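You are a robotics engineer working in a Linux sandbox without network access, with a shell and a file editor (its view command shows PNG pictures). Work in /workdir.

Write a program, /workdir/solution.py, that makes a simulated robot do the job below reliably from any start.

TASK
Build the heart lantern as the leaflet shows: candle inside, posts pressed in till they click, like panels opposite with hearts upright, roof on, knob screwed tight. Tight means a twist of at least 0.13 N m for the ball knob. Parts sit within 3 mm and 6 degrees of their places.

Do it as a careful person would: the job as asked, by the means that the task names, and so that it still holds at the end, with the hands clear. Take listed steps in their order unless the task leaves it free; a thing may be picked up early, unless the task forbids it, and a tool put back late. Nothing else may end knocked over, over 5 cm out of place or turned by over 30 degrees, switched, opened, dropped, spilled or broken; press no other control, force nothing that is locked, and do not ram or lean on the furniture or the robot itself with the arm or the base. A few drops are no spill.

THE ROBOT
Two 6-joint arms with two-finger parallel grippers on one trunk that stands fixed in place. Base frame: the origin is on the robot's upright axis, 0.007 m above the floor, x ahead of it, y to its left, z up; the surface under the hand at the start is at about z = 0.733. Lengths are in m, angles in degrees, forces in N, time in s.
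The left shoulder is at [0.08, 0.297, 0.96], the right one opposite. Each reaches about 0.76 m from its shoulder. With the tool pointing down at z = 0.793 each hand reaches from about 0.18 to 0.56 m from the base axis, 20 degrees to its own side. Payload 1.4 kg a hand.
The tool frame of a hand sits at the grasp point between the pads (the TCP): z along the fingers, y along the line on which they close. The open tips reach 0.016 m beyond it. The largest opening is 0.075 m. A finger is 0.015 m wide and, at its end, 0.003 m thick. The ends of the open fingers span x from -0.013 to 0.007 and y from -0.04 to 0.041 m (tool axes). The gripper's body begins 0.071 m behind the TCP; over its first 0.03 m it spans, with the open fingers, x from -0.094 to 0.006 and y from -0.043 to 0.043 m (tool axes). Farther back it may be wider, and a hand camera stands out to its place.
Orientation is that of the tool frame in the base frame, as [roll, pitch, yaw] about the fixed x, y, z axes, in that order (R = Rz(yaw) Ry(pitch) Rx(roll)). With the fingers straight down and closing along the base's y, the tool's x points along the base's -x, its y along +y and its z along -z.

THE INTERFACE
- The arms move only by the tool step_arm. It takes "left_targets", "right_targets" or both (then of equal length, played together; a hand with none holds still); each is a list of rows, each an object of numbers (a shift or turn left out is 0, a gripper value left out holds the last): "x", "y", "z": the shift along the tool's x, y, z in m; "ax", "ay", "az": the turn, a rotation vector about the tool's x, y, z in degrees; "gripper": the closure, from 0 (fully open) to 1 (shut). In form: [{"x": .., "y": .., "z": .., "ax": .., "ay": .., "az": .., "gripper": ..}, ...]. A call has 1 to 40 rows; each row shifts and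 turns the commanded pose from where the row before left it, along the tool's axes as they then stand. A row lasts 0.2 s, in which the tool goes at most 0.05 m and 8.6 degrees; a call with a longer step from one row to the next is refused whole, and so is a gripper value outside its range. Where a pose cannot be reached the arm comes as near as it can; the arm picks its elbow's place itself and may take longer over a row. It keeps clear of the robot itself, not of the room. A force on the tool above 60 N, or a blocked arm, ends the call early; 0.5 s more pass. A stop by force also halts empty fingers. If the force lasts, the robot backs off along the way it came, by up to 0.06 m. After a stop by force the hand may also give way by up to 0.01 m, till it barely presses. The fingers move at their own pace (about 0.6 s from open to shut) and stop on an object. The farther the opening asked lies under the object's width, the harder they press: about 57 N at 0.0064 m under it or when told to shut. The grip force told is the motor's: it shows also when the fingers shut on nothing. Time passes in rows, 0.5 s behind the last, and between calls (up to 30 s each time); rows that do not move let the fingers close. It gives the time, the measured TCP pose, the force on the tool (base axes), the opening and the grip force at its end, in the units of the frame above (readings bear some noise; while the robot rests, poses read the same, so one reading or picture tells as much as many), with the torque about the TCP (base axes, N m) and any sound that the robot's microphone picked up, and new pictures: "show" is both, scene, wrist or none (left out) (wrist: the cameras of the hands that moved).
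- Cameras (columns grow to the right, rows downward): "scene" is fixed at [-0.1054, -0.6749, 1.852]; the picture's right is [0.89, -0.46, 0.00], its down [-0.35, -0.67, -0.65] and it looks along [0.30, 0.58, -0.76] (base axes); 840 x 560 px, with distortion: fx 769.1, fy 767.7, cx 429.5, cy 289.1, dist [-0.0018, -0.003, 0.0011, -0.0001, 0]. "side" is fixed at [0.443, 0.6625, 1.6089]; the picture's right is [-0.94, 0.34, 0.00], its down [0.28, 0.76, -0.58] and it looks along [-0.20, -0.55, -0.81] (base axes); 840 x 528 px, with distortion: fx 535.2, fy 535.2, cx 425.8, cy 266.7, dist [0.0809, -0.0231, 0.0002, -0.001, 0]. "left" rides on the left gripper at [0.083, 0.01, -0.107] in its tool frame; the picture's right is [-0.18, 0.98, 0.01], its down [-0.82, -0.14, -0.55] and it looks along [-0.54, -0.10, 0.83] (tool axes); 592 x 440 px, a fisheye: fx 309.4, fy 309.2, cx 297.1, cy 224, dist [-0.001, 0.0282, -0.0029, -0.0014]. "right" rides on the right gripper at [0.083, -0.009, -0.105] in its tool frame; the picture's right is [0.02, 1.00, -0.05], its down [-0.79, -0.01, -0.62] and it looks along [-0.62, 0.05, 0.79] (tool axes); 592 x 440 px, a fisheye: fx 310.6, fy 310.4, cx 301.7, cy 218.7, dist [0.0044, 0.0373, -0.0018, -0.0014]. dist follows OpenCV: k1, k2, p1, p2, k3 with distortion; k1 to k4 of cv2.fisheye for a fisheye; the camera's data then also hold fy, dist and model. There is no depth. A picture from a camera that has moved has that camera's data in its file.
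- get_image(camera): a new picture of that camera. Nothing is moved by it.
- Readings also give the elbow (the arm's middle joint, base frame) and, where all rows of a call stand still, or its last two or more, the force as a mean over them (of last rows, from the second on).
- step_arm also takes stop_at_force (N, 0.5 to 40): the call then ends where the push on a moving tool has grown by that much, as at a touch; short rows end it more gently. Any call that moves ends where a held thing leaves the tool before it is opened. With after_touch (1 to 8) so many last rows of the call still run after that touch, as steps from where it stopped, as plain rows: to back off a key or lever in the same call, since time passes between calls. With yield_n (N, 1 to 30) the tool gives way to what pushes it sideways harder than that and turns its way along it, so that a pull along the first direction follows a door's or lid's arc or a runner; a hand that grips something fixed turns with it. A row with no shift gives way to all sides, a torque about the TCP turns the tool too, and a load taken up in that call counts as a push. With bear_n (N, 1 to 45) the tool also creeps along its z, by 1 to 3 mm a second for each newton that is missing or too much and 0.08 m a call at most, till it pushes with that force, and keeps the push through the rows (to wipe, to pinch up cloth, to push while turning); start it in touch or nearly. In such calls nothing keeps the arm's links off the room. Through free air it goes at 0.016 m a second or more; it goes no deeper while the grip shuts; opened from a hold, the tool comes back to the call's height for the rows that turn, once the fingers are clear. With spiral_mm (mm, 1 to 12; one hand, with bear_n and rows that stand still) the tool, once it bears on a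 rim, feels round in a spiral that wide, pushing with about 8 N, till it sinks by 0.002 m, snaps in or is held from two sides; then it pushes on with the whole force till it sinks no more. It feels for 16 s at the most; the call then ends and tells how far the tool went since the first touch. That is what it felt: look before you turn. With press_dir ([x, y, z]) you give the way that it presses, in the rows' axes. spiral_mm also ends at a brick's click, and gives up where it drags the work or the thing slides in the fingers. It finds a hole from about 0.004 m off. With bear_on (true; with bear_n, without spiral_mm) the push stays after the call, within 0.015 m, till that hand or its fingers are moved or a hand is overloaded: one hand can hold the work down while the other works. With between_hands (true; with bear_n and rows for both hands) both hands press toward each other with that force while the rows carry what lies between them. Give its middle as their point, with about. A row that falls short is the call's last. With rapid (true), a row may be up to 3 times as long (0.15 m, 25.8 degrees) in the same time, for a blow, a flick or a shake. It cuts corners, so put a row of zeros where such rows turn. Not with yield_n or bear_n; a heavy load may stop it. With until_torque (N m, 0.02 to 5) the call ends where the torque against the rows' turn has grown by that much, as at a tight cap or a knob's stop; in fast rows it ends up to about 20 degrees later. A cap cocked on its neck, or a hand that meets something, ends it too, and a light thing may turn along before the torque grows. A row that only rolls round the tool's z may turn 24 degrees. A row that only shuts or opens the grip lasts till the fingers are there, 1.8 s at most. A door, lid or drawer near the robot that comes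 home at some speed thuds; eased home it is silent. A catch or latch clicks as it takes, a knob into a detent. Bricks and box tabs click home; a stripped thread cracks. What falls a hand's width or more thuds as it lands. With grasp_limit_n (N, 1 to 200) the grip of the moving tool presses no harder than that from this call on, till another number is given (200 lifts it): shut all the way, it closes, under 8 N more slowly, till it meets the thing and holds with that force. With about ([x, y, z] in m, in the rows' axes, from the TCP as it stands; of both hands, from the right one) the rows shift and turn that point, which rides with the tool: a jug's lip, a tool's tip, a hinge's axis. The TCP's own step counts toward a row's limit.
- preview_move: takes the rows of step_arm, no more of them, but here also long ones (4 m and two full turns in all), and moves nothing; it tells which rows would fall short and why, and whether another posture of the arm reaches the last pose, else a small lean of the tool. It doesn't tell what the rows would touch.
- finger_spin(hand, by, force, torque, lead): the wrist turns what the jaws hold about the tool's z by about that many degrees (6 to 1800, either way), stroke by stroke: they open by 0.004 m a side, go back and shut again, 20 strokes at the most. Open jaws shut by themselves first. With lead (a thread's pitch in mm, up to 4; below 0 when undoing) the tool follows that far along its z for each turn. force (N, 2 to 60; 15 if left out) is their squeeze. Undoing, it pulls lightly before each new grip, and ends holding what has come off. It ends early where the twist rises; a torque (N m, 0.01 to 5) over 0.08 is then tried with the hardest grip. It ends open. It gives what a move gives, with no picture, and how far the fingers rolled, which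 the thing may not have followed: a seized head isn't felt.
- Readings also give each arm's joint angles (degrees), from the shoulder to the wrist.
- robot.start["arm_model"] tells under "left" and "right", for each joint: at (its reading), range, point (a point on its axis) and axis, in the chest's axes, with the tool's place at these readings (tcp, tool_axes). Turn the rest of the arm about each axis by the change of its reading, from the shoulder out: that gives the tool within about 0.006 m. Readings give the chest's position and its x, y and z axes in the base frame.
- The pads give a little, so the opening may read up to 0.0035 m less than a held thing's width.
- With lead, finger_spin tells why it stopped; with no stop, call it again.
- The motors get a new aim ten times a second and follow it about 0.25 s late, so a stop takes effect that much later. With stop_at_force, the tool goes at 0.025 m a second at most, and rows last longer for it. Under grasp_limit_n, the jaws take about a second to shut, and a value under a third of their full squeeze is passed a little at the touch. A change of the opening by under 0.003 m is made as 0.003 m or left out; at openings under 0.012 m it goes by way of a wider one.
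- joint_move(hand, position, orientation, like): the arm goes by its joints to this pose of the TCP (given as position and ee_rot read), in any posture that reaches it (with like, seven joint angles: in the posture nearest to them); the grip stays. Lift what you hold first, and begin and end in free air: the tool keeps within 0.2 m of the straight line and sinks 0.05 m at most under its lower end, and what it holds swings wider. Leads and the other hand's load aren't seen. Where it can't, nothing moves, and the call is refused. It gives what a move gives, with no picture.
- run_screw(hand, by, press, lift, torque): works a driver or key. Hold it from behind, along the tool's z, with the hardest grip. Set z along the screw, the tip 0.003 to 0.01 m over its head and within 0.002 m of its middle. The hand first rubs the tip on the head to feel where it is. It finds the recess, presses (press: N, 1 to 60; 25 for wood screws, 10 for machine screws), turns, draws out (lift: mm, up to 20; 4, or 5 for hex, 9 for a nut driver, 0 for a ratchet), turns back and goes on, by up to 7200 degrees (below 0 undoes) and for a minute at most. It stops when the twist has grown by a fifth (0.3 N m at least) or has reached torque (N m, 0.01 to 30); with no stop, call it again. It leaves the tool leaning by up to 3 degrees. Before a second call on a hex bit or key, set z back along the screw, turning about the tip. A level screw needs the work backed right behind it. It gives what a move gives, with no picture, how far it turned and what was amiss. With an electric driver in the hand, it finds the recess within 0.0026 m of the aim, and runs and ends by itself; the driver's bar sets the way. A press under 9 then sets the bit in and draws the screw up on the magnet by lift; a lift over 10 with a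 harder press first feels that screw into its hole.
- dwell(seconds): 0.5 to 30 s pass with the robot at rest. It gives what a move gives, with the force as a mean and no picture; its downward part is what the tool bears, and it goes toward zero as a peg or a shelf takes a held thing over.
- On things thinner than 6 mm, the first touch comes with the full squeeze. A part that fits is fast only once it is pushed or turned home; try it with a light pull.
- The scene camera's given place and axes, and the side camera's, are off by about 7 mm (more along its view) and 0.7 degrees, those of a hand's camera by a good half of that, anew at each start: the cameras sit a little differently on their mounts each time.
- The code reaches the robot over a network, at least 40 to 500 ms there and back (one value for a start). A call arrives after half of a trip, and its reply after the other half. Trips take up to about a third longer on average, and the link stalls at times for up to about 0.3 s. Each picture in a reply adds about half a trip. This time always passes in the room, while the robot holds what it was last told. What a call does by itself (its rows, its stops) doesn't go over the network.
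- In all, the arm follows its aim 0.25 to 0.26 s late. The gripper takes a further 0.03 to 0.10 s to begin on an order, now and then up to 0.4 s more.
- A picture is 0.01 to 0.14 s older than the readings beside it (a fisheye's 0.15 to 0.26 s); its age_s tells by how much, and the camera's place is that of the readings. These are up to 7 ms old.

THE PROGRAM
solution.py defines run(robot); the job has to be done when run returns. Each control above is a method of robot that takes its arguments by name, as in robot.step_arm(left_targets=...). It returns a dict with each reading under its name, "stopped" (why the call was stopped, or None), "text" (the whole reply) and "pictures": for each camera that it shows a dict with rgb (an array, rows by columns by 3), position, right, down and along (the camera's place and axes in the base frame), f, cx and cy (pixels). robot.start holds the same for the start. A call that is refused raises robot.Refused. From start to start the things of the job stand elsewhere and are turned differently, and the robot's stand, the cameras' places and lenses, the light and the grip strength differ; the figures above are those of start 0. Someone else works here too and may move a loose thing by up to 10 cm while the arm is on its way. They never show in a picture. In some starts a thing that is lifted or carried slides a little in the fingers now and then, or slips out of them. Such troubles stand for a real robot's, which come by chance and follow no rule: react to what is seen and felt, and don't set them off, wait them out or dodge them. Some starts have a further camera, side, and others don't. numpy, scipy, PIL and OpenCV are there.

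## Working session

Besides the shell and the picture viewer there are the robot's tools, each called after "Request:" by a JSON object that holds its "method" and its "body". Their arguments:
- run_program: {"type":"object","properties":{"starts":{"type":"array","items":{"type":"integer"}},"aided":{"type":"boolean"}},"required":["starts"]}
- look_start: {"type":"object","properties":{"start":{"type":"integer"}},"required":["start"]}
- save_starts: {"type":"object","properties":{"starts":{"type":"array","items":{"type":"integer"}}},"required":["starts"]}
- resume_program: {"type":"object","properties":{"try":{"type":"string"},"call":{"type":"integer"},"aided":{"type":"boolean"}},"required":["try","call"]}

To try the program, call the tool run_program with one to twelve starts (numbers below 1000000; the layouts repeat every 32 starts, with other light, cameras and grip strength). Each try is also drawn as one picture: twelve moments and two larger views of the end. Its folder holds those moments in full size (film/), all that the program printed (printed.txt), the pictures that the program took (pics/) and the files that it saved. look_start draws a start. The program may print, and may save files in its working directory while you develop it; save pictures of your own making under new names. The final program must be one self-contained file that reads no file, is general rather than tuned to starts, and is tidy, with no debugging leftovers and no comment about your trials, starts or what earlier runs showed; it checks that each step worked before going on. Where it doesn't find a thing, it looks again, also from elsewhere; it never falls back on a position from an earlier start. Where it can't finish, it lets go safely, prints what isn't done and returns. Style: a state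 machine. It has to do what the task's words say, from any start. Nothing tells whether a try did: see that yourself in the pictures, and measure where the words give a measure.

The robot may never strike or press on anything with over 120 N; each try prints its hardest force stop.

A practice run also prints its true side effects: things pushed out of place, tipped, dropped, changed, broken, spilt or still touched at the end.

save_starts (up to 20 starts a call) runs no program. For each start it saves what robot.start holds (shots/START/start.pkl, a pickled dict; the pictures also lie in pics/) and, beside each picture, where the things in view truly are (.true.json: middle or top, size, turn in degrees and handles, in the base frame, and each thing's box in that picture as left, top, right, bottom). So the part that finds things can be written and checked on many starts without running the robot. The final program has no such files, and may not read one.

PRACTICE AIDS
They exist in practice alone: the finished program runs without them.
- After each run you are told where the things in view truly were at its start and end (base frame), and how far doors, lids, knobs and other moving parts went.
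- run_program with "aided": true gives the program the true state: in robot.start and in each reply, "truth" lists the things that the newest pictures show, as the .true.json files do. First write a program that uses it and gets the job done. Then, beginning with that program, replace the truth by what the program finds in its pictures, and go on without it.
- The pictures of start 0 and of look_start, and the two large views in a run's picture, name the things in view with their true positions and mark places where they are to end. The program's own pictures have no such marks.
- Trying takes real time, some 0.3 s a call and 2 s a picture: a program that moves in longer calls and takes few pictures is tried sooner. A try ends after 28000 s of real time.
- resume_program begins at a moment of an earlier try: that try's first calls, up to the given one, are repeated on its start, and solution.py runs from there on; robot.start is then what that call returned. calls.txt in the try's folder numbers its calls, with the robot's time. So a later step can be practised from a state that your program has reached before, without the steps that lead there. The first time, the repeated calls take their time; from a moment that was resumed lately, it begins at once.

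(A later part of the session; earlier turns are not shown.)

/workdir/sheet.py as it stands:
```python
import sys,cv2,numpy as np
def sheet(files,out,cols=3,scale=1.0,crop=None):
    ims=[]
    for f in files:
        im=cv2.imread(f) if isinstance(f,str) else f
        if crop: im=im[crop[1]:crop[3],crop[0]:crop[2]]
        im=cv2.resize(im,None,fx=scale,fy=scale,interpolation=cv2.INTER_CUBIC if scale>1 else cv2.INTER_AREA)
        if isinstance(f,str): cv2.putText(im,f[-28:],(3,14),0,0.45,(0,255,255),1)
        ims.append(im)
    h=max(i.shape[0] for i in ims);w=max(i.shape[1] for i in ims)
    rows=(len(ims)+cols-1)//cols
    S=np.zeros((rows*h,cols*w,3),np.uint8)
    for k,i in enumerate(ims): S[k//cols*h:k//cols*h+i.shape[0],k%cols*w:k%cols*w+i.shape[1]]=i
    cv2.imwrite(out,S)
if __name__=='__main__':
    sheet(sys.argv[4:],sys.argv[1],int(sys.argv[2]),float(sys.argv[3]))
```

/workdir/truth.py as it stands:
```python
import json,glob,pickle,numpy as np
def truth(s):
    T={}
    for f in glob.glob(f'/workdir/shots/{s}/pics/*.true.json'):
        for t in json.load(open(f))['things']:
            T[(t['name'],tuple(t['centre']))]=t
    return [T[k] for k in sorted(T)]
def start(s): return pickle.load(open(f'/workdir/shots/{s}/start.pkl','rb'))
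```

View /workdir/v/a.png

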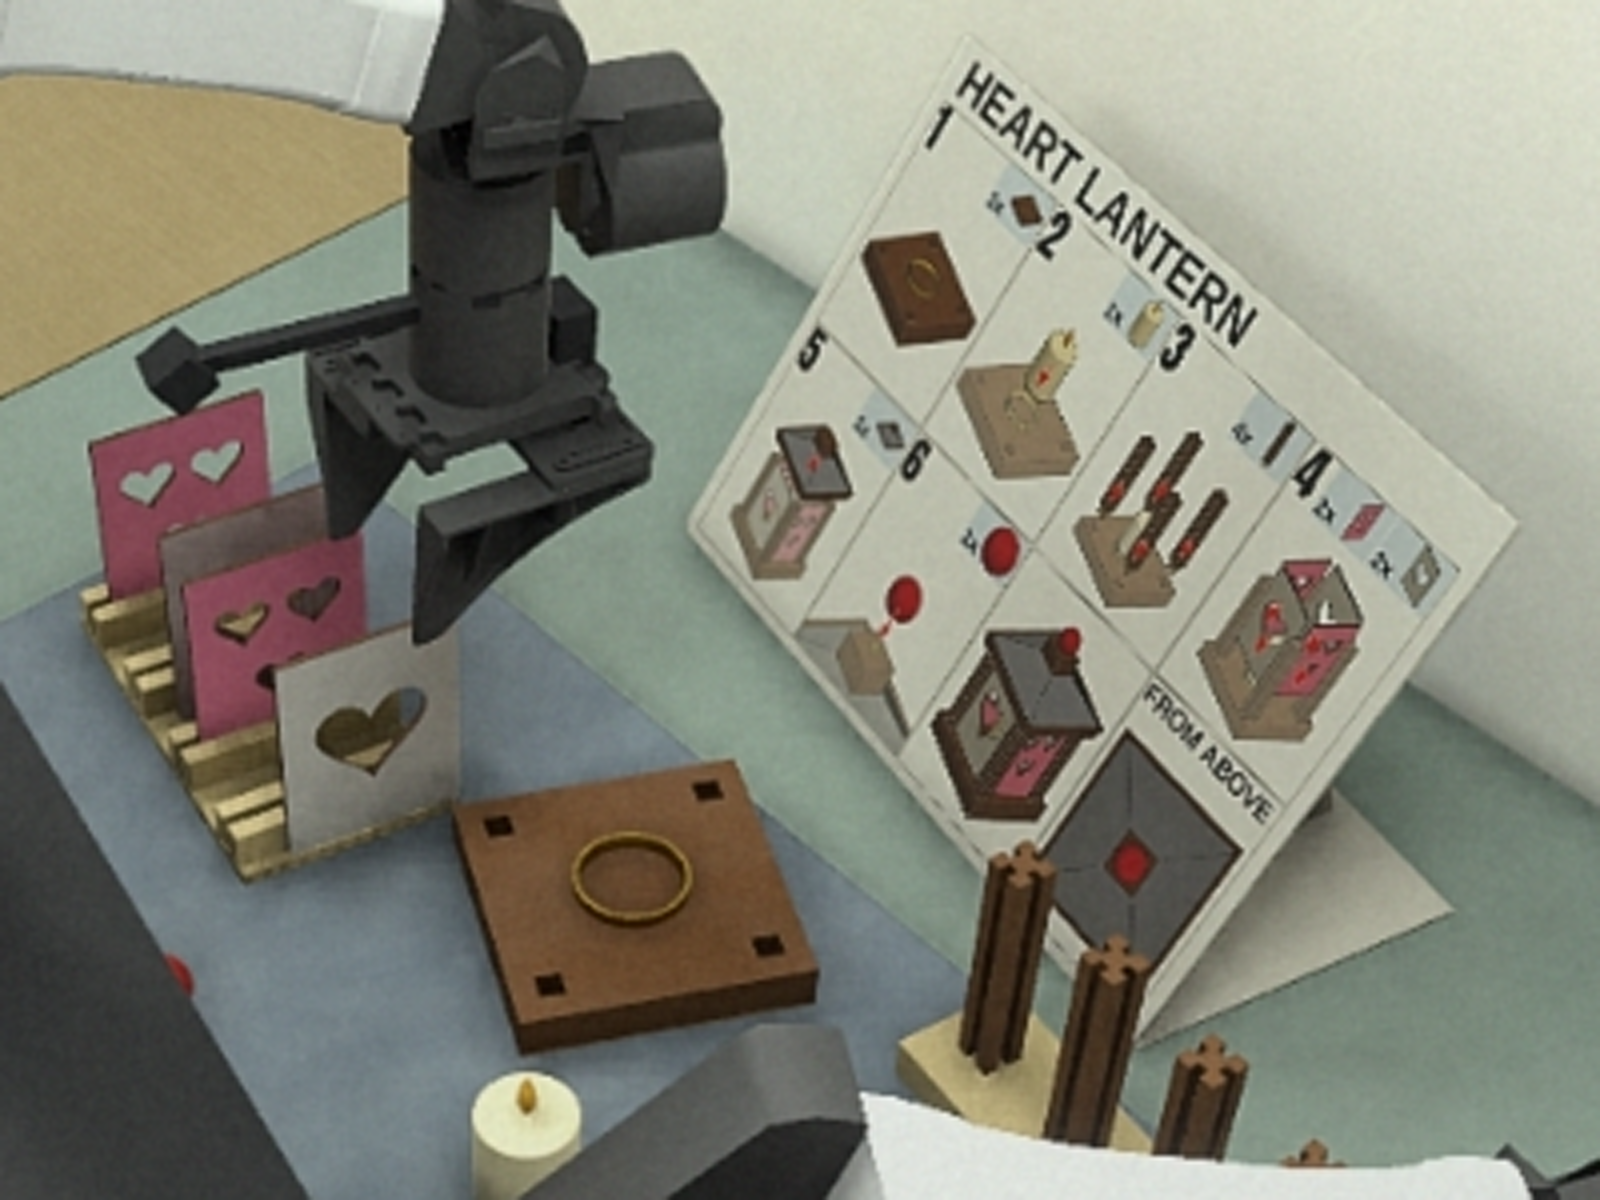

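```bash
cd /workdir; cat > plotlay.py <<'E'
import cv2,numpy as np,sys
from truth import *
from sheet import sheet
ims=[]
col={'lantern base':(30,80,150),'flameless candle':(0,200,200),'lantern panel':(180,0,255),'lantern post':(0,0,0),'lantern roof':(128,128,128),'ball knob':(0,0,255),'lantern project board':(255,100,0),'panel rack':(0,160,0),'post rack':(0,160,0),'lantern leaflet':(200,200,0)}
for s in range(int(sys.argv[1]),int(sys.argv[2])):
    im=np.full((240,400,3),255,np.uint8)
    P=lambda x,y:(int(200-y*290),int(235-x*290))
    for sg in(1,-1):
        for r in(0.01,0.2,0.45,0.55): cv2.circle(im,P(.06,.3*sg),int(r*290),(220,220,220),1)
    names=[]
    for t in truth(s):
        if 'yaw' not in t or t['tilt'] or t['name'] not in col: print(s,t)
        a=np.radians(t.get('yaw',0));R=np.array([[np.cos(a),-np.sin(a)],[np.sin(a),np.cos(a)]])
        c=np.array([[1,1],[1,-1],[-1,-1],[-1,1]])*np.array(t['size'][:2])/2@R.T+t['centre'][:2]
        cv2.polylines(im,[np.array([P(*p) for p in c])],True,col.get(t['name'],(0,0,0)),1)
        names.append(t['name'])
    cv2.putText(im,str(s),(3,14),0,.5,(0,0,0));cv2.rectangle(im,(0,0),(399,239),(0,0,0))
    ims.append(im)
    g=lambda n:[t for t in truth(s) if t['name']==n]
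    print(s,len(names),g('lantern base')[0]['size'][0],[g(n)[0].get('foot_top_z',[0])[0] for n in('lantern base','ball knob','flameless candle','lantern roof')])
sheet(ims,'v/a.png',4)
E
python3 plotlay.py 0 32
```

```text
0 16 0.143 [0.741, 0.741, 0.741, 0.741]
1 14 0.137 [0.746, 0.746, 0.746, 0.746]
2 15 0.134 [0.758, 0.758, 0.758, 0.758]
3 15 0.137 [0.75, 0.75, 0.75, 0.75]
4 {'name': 'pink t-shirt', 'centre': [0.333, -0.854, 0.777], 'corners': [[0.441, -0.92, 0.757], [0.354, -0.756, 0.787], [0.256, -0.763, 0.762], [0.3, -0.961, 0.76]], 'top_z': 0.823, 'own_corners': [[0.274, -0.826, 0.751], [0.288, -0.917, 0.751], [0.314, -0.948, 0.75], [0.303, -0.766, 0.75]], 'lies_open': 0.2, 'neck': [0.428, -0.891, 0.751]}Traceback (most recent call last):
  File "/workdir/plotlay.py", line 15, in <module>
    c=np.array([[1,1],[1,-1],[-1,-1],[-1,1]])*np.array(t['size'][:2])/2@R.T+t['centre'][:2]
                                                       ~^^^^^^^^
KeyError: 'size'
```

View /workdir/v/a.png

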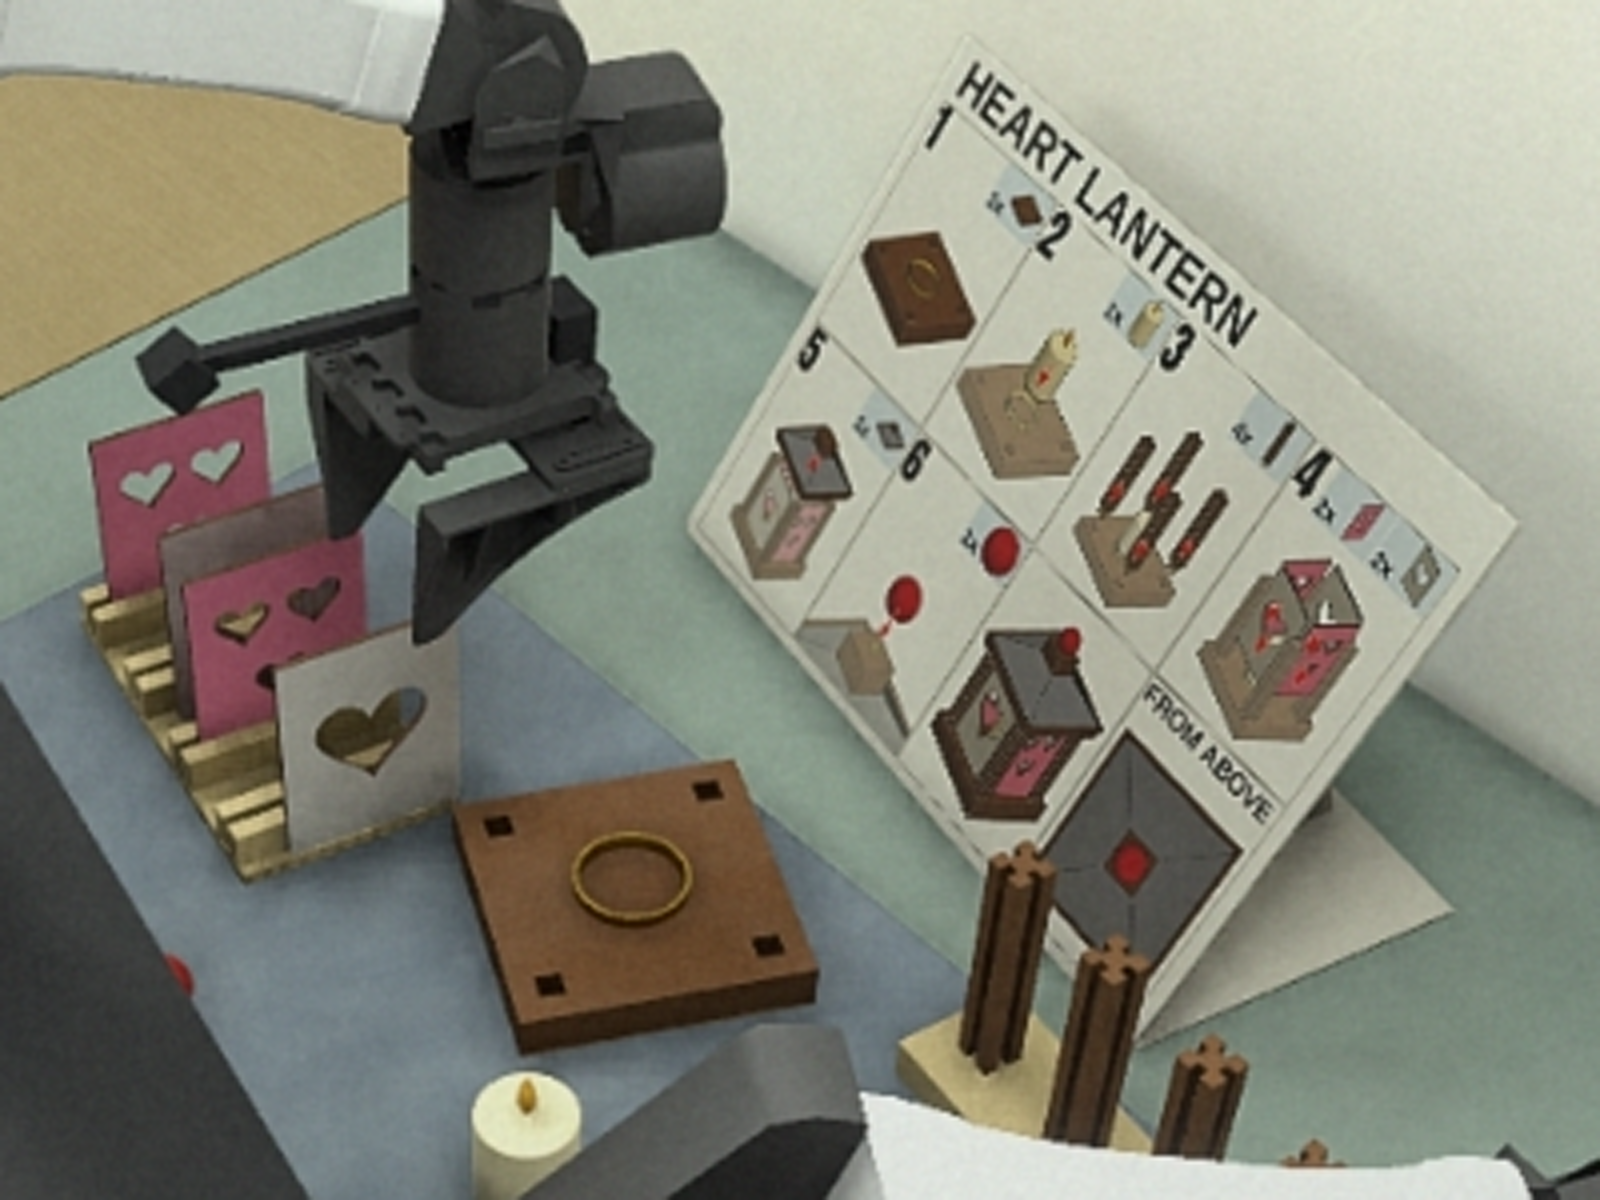

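```bash
cd /workdir; sed -i "s/        if 'yaw' not in t or t\['tilt'\] or t\['name'\] not in col: print(s,t)/        if t['name'] not in col: print(s,t['name'],t['centre']); continue\n        if t['tilt']: print(s,t)/" plotlay.py; python3 plotlay.py 0 32 && cp v/a.png v/lay.png
```

```text
0 16 0.143 [0.741, 0.741, 0.741, 0.741]
1 14 0.137 [0.746, 0.746, 0.746, 0.746]
2 15 0.134 [0.758, 0.758, 0.758, 0.758]
3 15 0.137 [0.75, 0.75, 0.75, 0.75]
4 pink t-shirt [0.333, -0.854, 0.777]
4 14 0.133 [0.758, 0.758, 0.758, 0.758]
5 16 0.133 [0.755, 0.755, 0.755, 0.755]
6 {'name': 'ball knob', 'centre': [0.671, -0.233, 0.75], 'size': [0.029, 0.029, 0.027], 'yaw': 110.0, 'tilt': 44, 'foot_top_z': [0.728, 0.773]}
6 pink t-shirt [0.455, -0.741, 0.763]
6 15 0.132 [0.744, 0.728, 0.744, 0.744]
7 16 0.141 [0.74, 0.74, 0.74, 0.74]
8 16 0.147 [0.747, 0.747, 0.747, 0.747]
9 pink t-shirt [0.309, -0.772, 0.766]
9 13 0.132 [0.747, 0.747, 0.747, 0.747]
10 pink t-shirt [0.628, -0.6, 0.759]
10 14 0.127 [0.739, 0.739, 0.739, 0.739]
11 16 0.136 [0.739, 0.739, 0.739, 0.739]
12 14 0.144 [0.751, 0.751, 0.751, 0.751]
13 16 0.135 [0.741, 0.741, 0.741, 0.741]
14 15 0.135 [0.74, 0.74, 0.74, 0.74]
15 16 0.136 [0.758, 0.758, 0.758, 0.758]
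16 14 0.133 [0.758, 0.758, 0.758, 0.758]
17 15 0.132 [0.74, 0.74, 0.74, 0.74]
18 15 0.127 [0.743, 0.743, 0.743, 0.743]
19 pink t-shirt [0.553, -0.689, 0.769]
19 14 0.146 [0.75, 0.75, 0.75, 0.75]
20 16 0.141 [0.752, 0.752, 0.752, 0.752]
21 16 0.137 [0.739, 0.739, 0.739, 0.739]
22 pink t-shirt [0.342, -0.815, 0.777]
22 15 0.133 [0.757, 0.757, 0.757, 0.757]
23 {'name': 'ball knob', 'centre': [0.614, -0.305, 0.76], 'size': [0.031, 0.031, 0.028], 'yaw': 57.0, 'tilt': 103, 'foot_top_z': [0.739, 0.782], 'box': [31, 255, 42, 269]}
23 15 0.14 [0.754, 0.739, 0.754, 0.754]
24 {'name': 'ball knob', 'centre': [0.642, -0.086, 0.756], 'size': [0.028, 0.028, 0.026], 'yaw': 86.0, 'tilt': 10, 'foot_top_z': [0.741, 0.772]}
24 15 0.126 [0.751, 0.741, 0.751, 0.751]
25 pink t-shirt [0.313, -0.868, 0.759]
25 14 0.134 [0.74, 0.74, 0.74, 0.74]
26 16 0.128 [0.741, 0.741, 0.741, 0.741]
27 16 0.126 [0.742, 0.742, 0.742, 0.742]
28 16 0.145 [0.744, 0.744, 0.744, 0.744]
29 {'name': 'lantern roof', 'centre': [0.315, -0.459, 0.793], 'size': [0.149, 0.149, 0.076], 'yaw': -167.0, 'tilt': 5, 'foot_top_z': [0.747, 0.838], 'box': [-63, 135, -45, 176]}
29 15 0.143 [0.756, 0.756, 0.756, 0.747]
30 15 0.134 [0.746, 0.746, 0.746, 0.746]
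31 15 0.14 [0.74, 0.74, 0.74, 0.74]
```

View /workdir/v/lay.png

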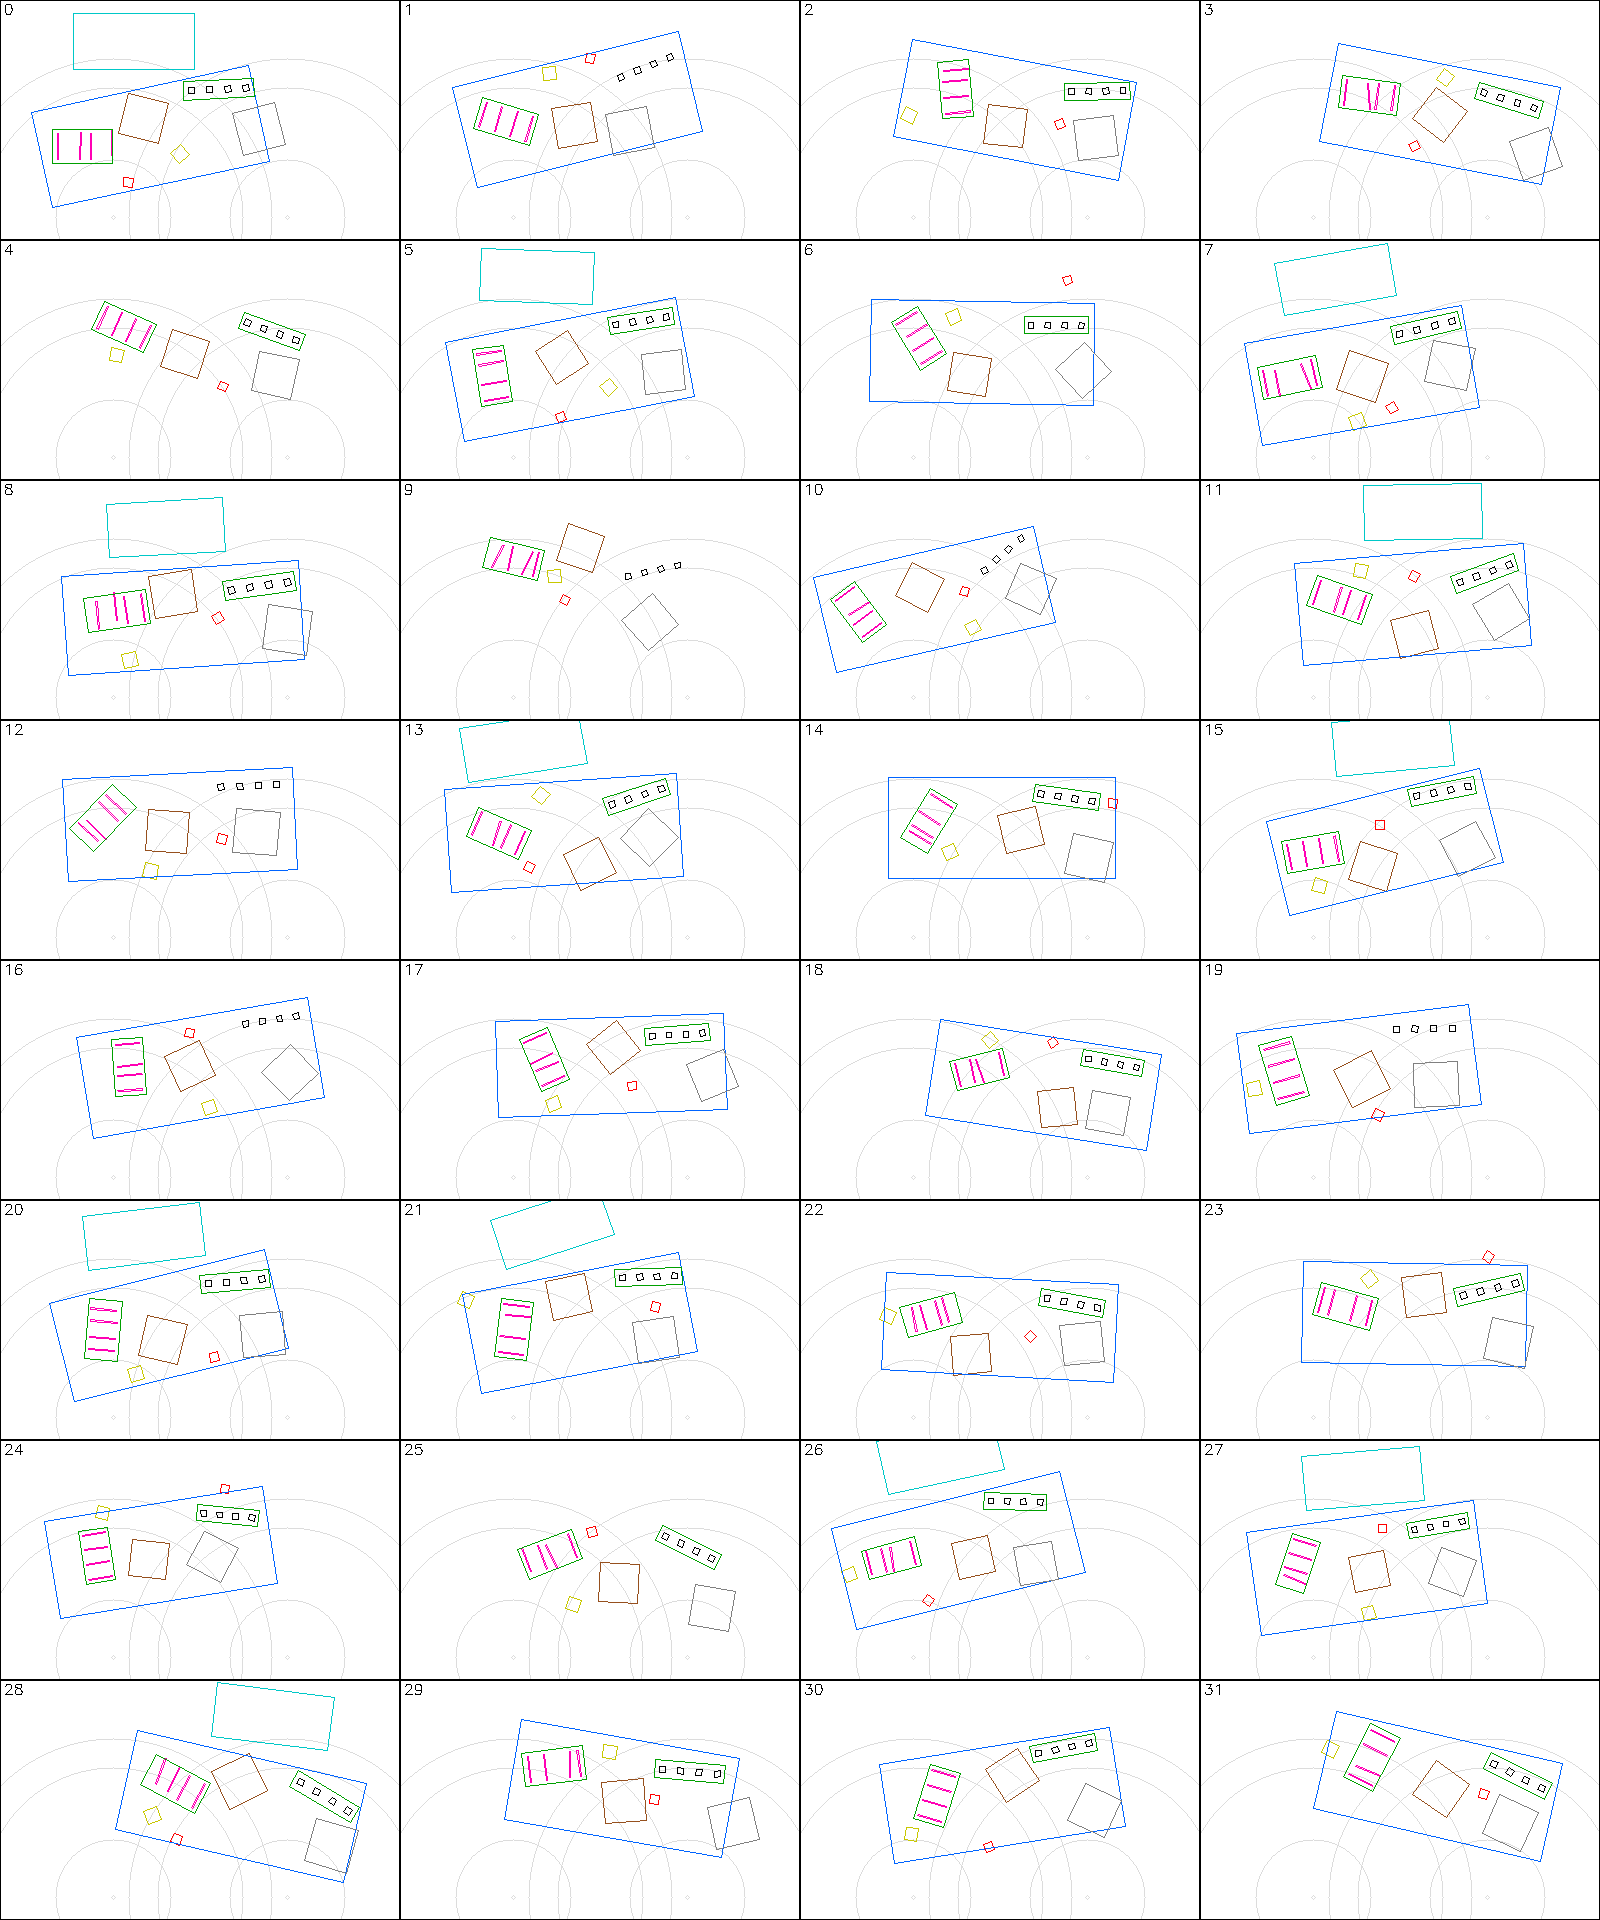

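```bash
cd /workdir
cat > solution.py <<'E'
import numpy as np, pickle, time, os
from scipy.spatial.transform import Rotation as Rot
def run(robot):
    print(os.getcwd(), os.cpu_count())
    log=[]
    def call(name,**k):
        t=time.time()
        try: r=getattr(robot,name)(**k)
        except robot.Refused as e:
            print('refused',e); return None
        log.append((name,k,r)); print('##',name,round(time.time()-t,2))
        return r
    r=call('step_arm',left_targets=[{'x':-0.02}]*3,show='wrist')
    print(r['text']); print(r.keys()); print(r.get('truth'))
    r=call('preview_move',left_targets=[{'x':-0.3}]); print(r)
    r=call('get_image',camera='left'); print(r['text'],r.keys())
    r=call('dwell',seconds=1); print(r['text'],r.keys())
    r=call('joint_move',hand='left',position=[0.35,0.25,1.0],orientation=[180,30,180]); print(r['text'])
    r=call('step_arm',left_targets=[{'gripper':1}],right_targets=[{'gripper':1}],show='both'); print(r['text'])
    r=call('finger_spin',hand='left',by=90); print(r['text'])
    pickle.dump(log,open('log.pkl','wb'))
E
```

```text
(no output)
```

Request:
{"method": "run_program", "body": {"starts": [0], "aided": true}}

```text
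start 0: the program ran to its end; ended at 10 s after 7 calls; force stops 0; side effects: none; picture: runs/003_start0/film.png
truly, at the start (base frame, m): lantern base middle [0.402, 0.194, 0.758], turned 76.0 degrees; flameless candle middle [0.28, 0.068, 0.785], turned 42.0 degrees; lantern panel middle [0.319, 0.303, 0.811], turned 0.0 degrees; lantern panel middle [0.305, 0.376, 0.811], turned 0.0 degrees; lantern panel middle [0.305, 0.491, 0.811], turned 180.0 degrees; lantern panel middle [0.308, 0.412, 0.811], turned -1.0 degrees; lantern roof middle [0.366, -0.203, 0.779], turned -76.0 degrees; lantern post middle [0.508, -0.159, 0.82], turned -81.0 degrees; lantern post middle [0.505, -0.096, 0.82], turned 99.0 degrees; lantern post middle [0.502, -0.033, 0.82], turned -174.0 degrees; lantern post middle [0.498, 0.03, 0.82], turned -87.0 degrees; ball knob middle [0.181, 0.248, 0.756], turned 86.0 degrees; lantern project board middle [0.338, 0.171, 0.737], turned -78.0 degrees; panel rack middle [0.305, 0.405, 0.756], turned 90.0 degrees; lantern leaflet middle [0.667, 0.228, 0.865], turned -90.0 degrees; post rack middle [0.503, -0.064, 0.752], turned 93.0 degrees
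truly, at the end (base frame, m): lantern base middle [0.402, 0.194, 0.758], turned 76.0 degrees; flameless candle middle [0.28, 0.068, 0.785], turned 42.0 degrees; lantern panel middle [0.319, 0.303, 0.811], turned 0.0 degrees; lantern panel middle [0.305, 0.376, 0.811], turned 0.0 degrees; lantern panel middle [0.305, 0.491, 0.811], turned 180.0 degrees; lantern panel middle [0.308, 0.412, 0.811], turned -1.0 degrees; lantern roof middle [0.366, -0.203, 0.779], turned -76.0 degrees; lantern post middle [0.508, -0.159, 0.82], turned -81.0 degrees; lantern post middle [0.505, -0.096, 0.82], turned 99.0 degrees; lantern post middle [0.502, -0.033, 0.82], turned -174.0 degrees; lantern post middle [0.498, 0.03, 0.82], turned -87.0 degrees; ball knob middle [0.181, 0.248, 0.756], turned 86.0 degrees; lantern project board middle [0.338, 0.171, 0.737], turned -78.0 degrees; panel rack middle [0.305, 0.405, 0.756], turned 90.0 degrees; lantern leaflet middle [0.667, 0.228, 0.865], turned -90.0 degrees; post rack middle [0.503, -0.064, 0.752], turned 93.0 degrees
 0.79
time_s: 5.5
left_position: [0.3505, 0.2512, 0.999]
left_ee_rot: [-179.9, 29.7, 180.0]
left_wrist_force: [1.7, -0.3, 1.9]
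left_moment: [0.01, 0.03, 0.04]
left_finger_gap: 0.075
left_finger_force: 0.0
left_joint angles: [11.1, -12.5, 0.0, 113.4, 49.8, 95.4, 9.7]
left_elbow: [0.0239, 0.3073, 1.218]
right_position: [0.2965, -0.4057, 0.9636]
right_ee_rot: [-179.3, -0.2, 179.9]
right_wrist_force: [-0.6, 0.5, 0.7]
right_moment: [-0.03, -0.01, 0.0]
right_finger_gap: 0.075
right_finger_force: 0.0
right_joint angles: [-20.3, 6.1, 0.0, 101.9, 71.9, 90.7, -20.1]
right_elbow: [0.105, -0.3171, 1.223]
chest position: [-0.0001, 0.0001, 0.9599]
chest axes: [[1.0, 0.0, 0.0], [0.0, 1.0, 0.0], [0.0, 0.0, 1.0]]
## step_arm 2.41
time_s: 7.1
left_position: [0.3499, 0.2505, 0.9995]
left_ee_rot: [-179.9, 29.8, -179.9]
left_wrist_force: [0.2, -0.8, 0.4]
left_mean force: [0.35, 0.15, 0.26]
left_moment: [-0.02, -0.02, 0.01]
left_finger_gap: 0.0
left_finger_force: 40.4
left_joint angles: [11.3, -12.6, 0.0, 113.5, 49.8, 95.5, 10.0]
left_elbow: [0.023, 0.307, 1.218]
right_position: [0.2966, -0.4055, 0.9636]
right_ee_rot: [-179.3, -0.2, 179.9]
right_wrist_force: [-0.1, 0.5, 0.3]
right_mean force: [-0.23, 0.11, -0.06]
right_moment: [0.0, 0.03, -0.01]
right_finger_gap: 0.0
right_finger_force: 41.0
right_joint angles: [-20.2, 6.1, 0.0, 101.9, 71.9, 90.7, -20.1]
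right_elbow: [0.105, -0.3171, 1.223]
left joints allow a turn about the tool's z of: [130.0, -110.0]
right joints allow a turn about the tool's z of: [150.0, -100.0]
chest position: [-0.0001, 0.0001, 0.9599]
chest axes: [[1.0, 0.0, 0.0], [0.0, 1.0, 0.0], [0.0, 0.0, 1.0]]
## finger_spin 1.49
time_s: 9.9
left_position: [0.3499, 0.2505, 0.9995]
left_ee_rot: [-179.9, 29.8, -179.9]
left_wrist_force: [0.2, 0.0, -0.3]
left_mean force: [0.34, -0.09, 0.07]
left_moment: [0.04, -0.01, -0.02]
left_finger_gap: 0.0
left_finger_force: 40.4
left_joint angles: [11.3, -12.6, 0.0, 113.5, 49.8, 95.5, 10.0]
left_elbow: [0.023, 0.307, 1.218]
right_position: [0.2966, -0.4055, 0.9636]
right_ee_rot: [-179.3, -0.2, 179.9]
right_wrist_force: [0.9, -0.5, 1.4]
right_mean force: [-0.46, -0.17, 0.13]
right_moment: [0.02, -0.01, 0.01]
right_finger_gap: 0.0
right_finger_force: 40.7
right_joint angles: [-20.2, 6.1, 0.0, 101.9, 71.9, 90.7, -20.1]
right_elbow: [0.105, -0.3171, 1.223]
chest position: [-0.0001, 0.0001, 0.9599]
chest axes: [[1.0, 0.0, 0.0], [0.0, 1.0, 0.0], [0.0, 0.0, 1.0]]
fingers rolled: 0.0
strokes: 0
stopped: the jaws are shut, and hold nothing
```

```bash
cd /workdir; find runs -type f | head -40; cat runs/003_start0/calls.txt; grep -v "^right_\|^chest" runs/003_start0/printed.txt | cut -c1-600 | head -50
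```

```text
runs/003_start0/film/04_5s.png
runs/003_start0/film/05_5s.png
runs/003_start0/film/03_5s.png
runs/003_start0/film/01_0s.png
runs/003_start0/film/11_10s.png
runs/003_start0/film/10_10s.png
runs/003_start0/film/09_7s.png
runs/003_start0/film/02_5s.png
runs/003_start0/film/07_7s.png
runs/003_start0/film/08_7s.png
runs/003_start0/film/00_0s.png
runs/003_start0/film/06_7s.png
runs/003_start0/calls.txt
runs/003_start0/solution.py
runs/003_start0/printed.txt
runs/003_start0/pics/007_left.json
runs/003_start0/pics/000_scene.png
runs/003_start0/pics/007_right.json
runs/003_start0/pics/000_left.json
runs/003_start0/pics/000_left.png
runs/003_start0/pics/003_left.json
runs/003_start0/pics/007_scene.png
runs/003_start0/pics/000_scene.json
runs/003_start0/pics/000_right.png
runs/003_start0/pics/001_left.png
runs/003_start0/pics/001_left.json
runs/003_start0/pics/007_left.png
runs/003_start0/pics/007_scene.json
runs/003_start0/pics/007_right.png
runs/003_start0/pics/000_side.json
runs/003_start0/pics/003_left.png
runs/003_start0/pics/000_right.json
runs/003_start0/pics/000_side.png
runs/003_start0/log.pkl
runs/003_start0/film.png
1 1.3 s step_arm
2 1.8 s preview_move
3 2.1 s get_image
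4 4.0 s dwell
5 5.5 s joint_move
6 7.1 s step_arm
7 9.9 s finger_spin
/workdir/runs/003_start0 2
## step_arm 1.29
time_s: 1.3
left_position: [0.366, 0.2488, 0.9642]
left_ee_rot: [-179.7, 0.3, -179.9]
left_wrist_force: [-5.2, 0.1, -2.3]
left_moment: [-0.02, -0.07, 0.03]
left_finger_gap: 0.075
left_finger_force: 0.1
left_joint angles: [8.2, 17.6, 0.0, 87.8, 74.3, 89.7, 8.3]
left_elbow: [0.159, 0.2862, 1.212]
left joints allow a turn about the tool's z of: [130.0, -110.0]
dict_keys(['stopped', 'text', 'time_s', 'left_position', 'left_ee_rot', 'left_wrist_force', 'left_moment', 'left_finger_gap', 'left_finger_force', 'left_joint angles', 'left_elbow', 'right_position', 'right_ee_rot', 'right_wrist_force', 'right_moment', 'right_finger_gap', 'right_finger_force', 'right_joint angles', 'right_elbow', "left joints allow a turn about the tool's z of", 'chest position', 'chest axes', 'truth', 'pictures'])
[{'name': 'lantern base', 'centre': [0.402, 0.194, 0.758], 'size': [0.143, 0.143, 0.033], 'yaw': 76.0, 'tilt': 0, 'foot_top_z': [0.741, 0.774]}, {'name': 'flameless candle', 'centre': [0.28, 0.068, 0.785], 'size': [0.047, 0.047, 0.086], 'yaw': 42.0, 'tilt': 0, 'foot_top_z': [0.741, 0.828]}, {'name': 'lantern panel', 'centre': [0.319, 0.303, 0.811], 'size': [0.092, 0.004, 0.123], 'yaw': 0.0, 'tilt': 0, 'foot_top_z': [0.75, 0.873]}, {'name': 'lantern panel', 'centre': [0.305, 0.376, 0.811], 'size': [0.092, 0.004, 0.123], 'yaw': 0.0, 'tilt': 0, 'foot_top_z': [0.75, 0.873]}, {'name': 'lantern pane
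## preview_move 0.3
{'stopped': None, 'text': 'left hand would fall short: row 1 (row 1: joint 4 at its end (1 is at the shoulder); short by 0.205 m and 0.0 degrees; no clear posture reaches the last pose from here)', 'left hand would fall short': 'row 1 (row 1: joint 4 at its end (1 is at the shoulder); short by 0.205 m and 0.0 degrees; no clear posture reaches the last pose from here)', 'truth': [{'name': 'lantern base', 'centre': [0.402, 0.194, 0.758], 'size': [0.143, 0.143, 0.033], 'yaw': 76.0, 'tilt': 0, 'foot_top_z': [0.741, 0.774]}, {'name': 'flameless candle', 'centre': [0.28, 0.068, 0.785], 'size': [0.04
## get_image 0.66
taken dict_keys(['stopped', 'text', 'taken', 'truth', 'pictures'])
## dwell 0.95
time_s: 4.0
left_position: [0.3663, 0.2487, 0.9642]
left_ee_rot: [-179.7, 0.5, -179.9]
left_wrist_force: [-2.7, -0.1, -1.4]
left_mean force: [-1.48, -0.08, -0.92]
left_moment: [-0.01, -0.01, 0.02]
left_finger_gap: 0.075
left_finger_force: 0.1
left_joint angles: [8.2, 17.5, 0.0, 87.8, 74.2, 89.7, 8.3]
left_elbow: [0.158, 0.286, 1.212]
## joint_move 0.79
time_s: 5.5
left_position: [0.3505, 0.2512, 0.999]
left_ee_rot: [-179.9, 29.7, 180.0]
left_wrist_force: [1.7, -0.3, 1.9]
left_moment: [0.01, 0.03, 0.04]
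left_finger_gap: 0.075
left_finger_force: 0.0
left_joint angles: [11.1, -12.5, 0.0, 113.4, 49.8, 95.4, 9.7]
left_elbow: [0.0239, 0.3073, 1.218]
## step_arm 2.41
time_s: 7.1
left_position: [0.3499, 0.2505, 0.9995]
left_ee_rot: [-179.9, 29.8, -179.9]
left_wrist_force: [0.2, -0.8, 0.4]
left_mean force: [0.35, 0.15, 0.26]
left_moment: [-0.02, -0.02, 0.01]
left_finger_gap: 0.0
left_finger_force: 40.4
left_joint angles: [11.3, -12.6, 0.0, 113.5, 49.8, 95.5, 10.0]
left_elbow: [0.023, 0.307, 1.218]
```

```bash
cd /workdir; mkdir -p dev; cat > dev/base.py <<'E'
import numpy as np, cv2, pickle, time, os
from scipy.spatial.transform import Rotation as Rot
np.set_printoptions(precision=4,suppress=True,linewidth=200)
def rotv(v): return cv2.Rodrigues(np.asarray(v,float))[0]
def logv(R): return Rot.from_matrix(R).as_rotvec()
def Rx(d): return rotv([np.radians(d),0,0])
def Ry(d): return rotv([0,np.radians(d),0])
def Rz(d): return rotv([0,0,np.radians(d)])
def pose(R=None,p=(0,0,0)):
    T=np.eye(4)
    if R is not None: T[:3,:3]=R
    T[:3,3]=p; return T
def inv(T): return pose(T[:3,:3].T,-T[:3,:3].T@T[:3,3])
def app(T,P): return np.asarray(P,float)@T[:3,:3].T+T[:3,3]
def ortho(R):
    u,_,v=np.linalg.svd(R); return u@v
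DOWN=np.diag([-1.,1,-1])
def tool(yaw,tilt): return Rz(yaw)@Ry(-tilt)@DOWN
def read(r,h): return pose(Rot.from_euler('xyz',r[h+'_ee_rot'],degrees=True).as_matrix(),r[h+'_position'])
class Cam:
    def __init__(s,p):
        s.rgb=p.get('rgb'); s.T=pose(ortho(np.array([p['right'],p['down'],p['along']]).T),p['position'])
        s.f=np.array([p['f'],p.get('fy',p['f'])]); s.c=np.array([p['cx'],p['cy']]); s.k=np.array(p.get('dist',np.zeros(5)),float); s.fish=p.get('model')=='fisheye'
    def pix(s,P):
        P=np.asarray(P,float); x,y,z=P[...,0],P[...,1],P[...,2]; k=s.k
        if s.fish:
            r=np.hypot(x,y)+1e-12; t=np.arctan2(r,z); t2=np.minimum(t*t,2.5)
            g=t*(1+t2*(k[0]+t2*(k[1]+t2*(k[2]+t2*k[3]))))/r
            return np.stack([x*g,y*g],-1)*s.f+s.c
        z=np.maximum(z,1e-3); x=x/z;y=y/z;r2=np.minimum(x*x+y*y,1.5);g=1+r2*(k[0]+r2*(k[1]+r2*k[4]))
        return np.stack([x*g+2*k[2]*x*y+k[3]*(r2+2*x*x),y*g+k[2]*(r2+2*y*y)+2*k[3]*x*y],-1)*s.f+s.c
    def ray(s,uv):
        d=(np.asarray(uv,float)-s.c)/s.f;k=s.k
        if s.fish:
            r=np.linalg.norm(d,axis=-1)+1e-12;t=r.copy()
            for _ in range(8):
                t2=t*t;t=r/(1+t2*(k[0]+t2*(k[1]+t2*(k[2]+t2*k[3]))))
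            return np.concatenate([d*(np.sin(t)/r)[...,None],np.cos(t)[...,None]],-1)
        P=np.concatenate([d,np.ones(d.shape[:-1]+(1,))],-1)
        for _ in range(8): P[...,:2]+=d-(s.pix(P)-s.c)/s.f
        return P/np.linalg.norm(P,axis=-1,keepdims=True)
class Kin:
    def __init__(s,m,chest):
        i=[0,1,3,4,5,6]
        s.q0=np.array(m['at'])[i]; s.lim=np.array(m['range'])[i]; s.P=np.array(m['point'])[i]+chest
        s.A=np.array(m['axis'])[i]; s.A/=np.linalg.norm(s.A,axis=1)[:,None]
        s.T0=pose(ortho(np.array(m['tool_axes']).T),np.array(m['tcp'])+chest)
        P,A=s.P,s.A
        t=np.linalg.lstsq(np.c_[A[4],-A[5]],P[5]-P[4],rcond=None)[0]
        W=P[4]+t[0]*A[4]; s.W=app(inv(s.T0),W)
        s.l=[np.linalg.norm((P[1]-P[0])[:2]),np.linalg.norm(P[2]-P[1]),np.linalg.norm(P[3]-P[2]),np.linalg.norm(W-P[3])]
        s.sg=np.ones(6); s.off=np.zeros(6)
        a=s.ik(s.T0)[0]; s.sg=np.sign(s.ik(s.fk(s.q0+1))[0]-a); s.off=s.q0-s.sg*a
    def fk(s,q):
        T=np.eye(4)
        for p,a,d in zip(s.P,s.A,np.radians(q-s.q0)):
            R=rotv(a*d); T=T@pose(R,p-R@p)
        return T@s.T0
    def ik(s,T):
        R=T[...,:3,:3]; W=R@s.W+T[...,:3,3]-[s.P[0,0],s.P[0,1],s.P[1,2]]
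        a=np.arctan2(W[...,1],W[...,0]); c,n=np.cos(a),np.sin(a)
        rad=lambda v:v[...,0]*c+v[...,1]*n
        lat=lambda v:v[...,1]*c-v[...,0]*n
        z=R[...,2]; pit=np.arctan2(rad(z),-z[...,2]); side=np.arcsin(np.clip(lat(z),-1,1)); roll=np.arctan2(lat(R[...,0]),lat(R[...,1]))
        r=rad(W)-s.l[0]-s.l[3]*np.sin(pit); h=W[...,2]+s.l[3]*np.cos(pit); d=np.hypot(r,h); l1,l2=s.l[1:3]
        bend=np.arccos(np.clip((d*d-l1*l1-l2*l2)/(2*l1*l2),-1,1))
        up=np.arctan2(r,h)-np.arctan2(l2*np.sin(bend),l1+l2*np.cos(bend))
        q=np.degrees(np.stack([a,up,bend,np.pi-pit-up-bend,side,roll],-1))*s.sg+s.off
        m=np.minimum(q-s.lim[:,0],s.lim[:,1]-q)
        m[...,2]-=np.maximum(d-l1-l2,0)*1000
        return q,m
class Bot:
    def __init__(s,robot):
        s.robot=robot; s.r=robot.start; s.log=[('start',{},robot.start)]
        s.cmd={h:read(s.r,h) for h in('left','right')}
        if 'arm_model' in s.r: s.kin={h:Kin(s.r['arm_model'][h],np.array(s.r['chest position'])) for h in s.cmd}
    def call(s,name,**k):
        r=getattr(s.robot,name)(**k); r['cmd']={h:T.copy() for h,T in s.cmd.items()}; s.log.append((name,k,r))
        if 'left_position' in r: s.r=r
        if r['stopped']: print('STOP',len(s.log)-1,r['stopped'])
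        return r
    def rows(s,h,T,step=0.04,turn=8):
        A=s.cmd[h]; w=logv(A[:3,:3].T@T[:3,:3]); d=T[:3,3]-A[:3,3]
        n=int(max(1,np.ceil(np.linalg.norm(d)/step),np.ceil(np.degrees(np.linalg.norm(w))/turn))); out=[];B=A
        for i in range(1,n+1):
            C=pose(A[:3,:3]@rotv(w*i/n),A[:3,3]+d*i/n);D=inv(B)@C;B=C
            out.append(dict(zip(['x','y','z','ax','ay','az'],map(float,np.r_[D[:3,3],np.degrees(w/n)]))))
        s.cmd[h]=T.copy(); return out
    def go(s,h,*Ts,g=None,wait=0,step=0.04,**k):
        rows=sum((s.rows(h,T,step) for T in Ts),[])+[{'x':0.0} for _ in range(wait)]
        if g is not None: rows[0]['gripper']=g
        return s.call('step_arm',**{h+'_targets':rows},**k)
    def err(s,h):
        T=read(s.r,h);C=s.cmd[h]; return np.r_[(T[:3,3]-C[:3,3])*1000,np.degrees(logv(T[:3,:3]@C[:3,:3].T))].round(2)
    def save(s): pickle.dump(s.log,open('log.pkl','wb'))
E
python3 - <<'E'
import sys; sys.path.insert(0,'/workdir/dev'); sys.path.insert(0,'/workdir')
from base import *
from truth import *
d=start(0)
K={h:Kin(d['arm_model'][h],np.array(d['chest position'])) for h in('left','right')}
for h in K: print(K[h].l,K[h].W,K[h].sg,K[h].off)
for n,k,r in pickle.load(open('/workdir/runs/003_start0/log.pkl','rb')):
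    if 'left_position' in r: print(K['left'].ik(read(r,'left'))[0],r['left_joint angles'])
# reach table: for z, r -> range of tilt
k=K['left']
for z in (0.76,0.8,0.85,0.9,0.95,1.0,1.04):
    s=''
    for r in np.arange(0.1,0.76,0.05):
        ts=np.arange(-40,91,2)
        T=np.array([pose(tool(0,t),[0.06+r,0.3,z]) for t in ts]); q,m=k.ik(T); ok=ts[(m.min(1)>3)&(q[:,2]>15)]
        s+=' %.2f:%8s'%(r,'%d..%d'%(ok.min(),ok.max()) if len(ok) else '-')
    print(z,s)
E
```

```text
[np.float64(0.019991248085099635), np.float64(0.26397954466208184), np.float64(0.2522161969422266), np.float64(0.0739950290976382)] [-0.0441 -0.     -0.1663] [-1.  1.  1.  1.  1. -1.] [ -0.0022  -0.0121  13.7876 -13.7692  90.0021  -0.0056]
[np.float64(0.02002623279601034), np.float64(0.2639825373012389), np.float64(0.2522811923231695), np.float64(0.07405137799229024)] [-0.044   0.     -0.1663] [ 1.  1.  1.  1. -1.  1.] [ -0.0076   0.0187  13.7416 -13.7646  89.9979  -0.0118]
[ 8.2046 17.7114 87.5603 74.3943 89.7486  8.3011] [8.2, 17.6, 0.0, 87.8, 74.3, 89.7, 8.3]
[ 8.2273 17.5931 87.6827 74.1923 89.7777  8.3237] [8.2, 17.5, 0.0, 87.8, 74.2, 89.7, 8.3]
[ 11.16   -12.4462 113.4478  49.7563  95.4075   9.7187] [11.1, -12.5, 0.0, 113.4, 49.8, 95.4, 9.7]
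[ 11.3739 -12.6188 113.4954  49.8086  95.5782   9.9841] [11.3, -12.6, 0.0, 113.5, 49.8, 95.5, 10.0]
[ 11.3739 -12.6188 113.4954  49.8086  95.5782   9.9841] [11.3, -12.6, 0.0, 113.5, 49.8, 95.5, 10.0]
0.76  0.10:  -40..8 0.15: -40..20 0.20: -40..30 0.25: -40..42 0.30: -38..56 0.35: -28..62 0.40: -20..66 0.45:  -8..72 0.50:   4..78 0.55:  16..84 0.60:  26..90 0.65:  40..90 0.70:  54..90 0.75:  78..90
0.8  0.10: -40..16 0.15: -40..26 0.20: -40..34 0.25: -40..44 0.30: -36..58 0.35: -26..66 0.40: -16..70 0.45:  -6..76 0.50:   4..80 0.55:  16..86 0.60:  28..90 0.65:  40..90 0.70:  54..90 0.75:  74..90
0.85  0.10: -40..36 0.15: -40..40 0.20: -40..44 0.25: -38..52 0.30: -30..60 0.35: -20..74 0.40: -12..78 0.45:  -4..80 0.50:   8..86 0.55:  18..90 0.60:  30..90 0.65:  42..90 0.70:  54..90 0.75:  72..90
0.9  0.10: -40..40 0.15: -40..50 0.20: -36..60 0.25: -28..62 0.30: -22..68 0.35: -14..82 0.40:  -6..84 0.45:   2..86 0.50:  12..90 0.55:  22..90 0.60:  34..90 0.65:  44..90 0.70:  58..90 0.75:  74..90
0.95  0.10: -26..46 0.15: -26..56 0.20: -22..68 0.25: -16..74 0.30: -12..78 0.35:  -6..88 0.40:   0..90 0.45:   8..90 0.50:  16..90 0.55:  28..90 0.60:  38..90 0.65:  48..90 0.70:  60..90 0.75:  76..90
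1.0  0.10:   6..50 0.15:  -4..64 0.20:  -6..74 0.25:  -4..86 0.30:  -2..88 0.35:   2..90 0.40:   8..90 0.45:  14..90 0.50:  22..90 0.55:  32..90 0.60:  42..90 0.65:  54..90 0.70:  66..90 0.75:  82..90
1.04  0.10:  24..50 0.15:  12..70 0.20:   6..80 0.25:   6..90 0.30:   8..90 0.35:  10..90 0.40:  14..90 0.45:  20..90 0.50:  28..90 0.55:  38..90 0.60:  48..90 0.65:  58..90 0.70:  70..90 0.75:  86..90
```

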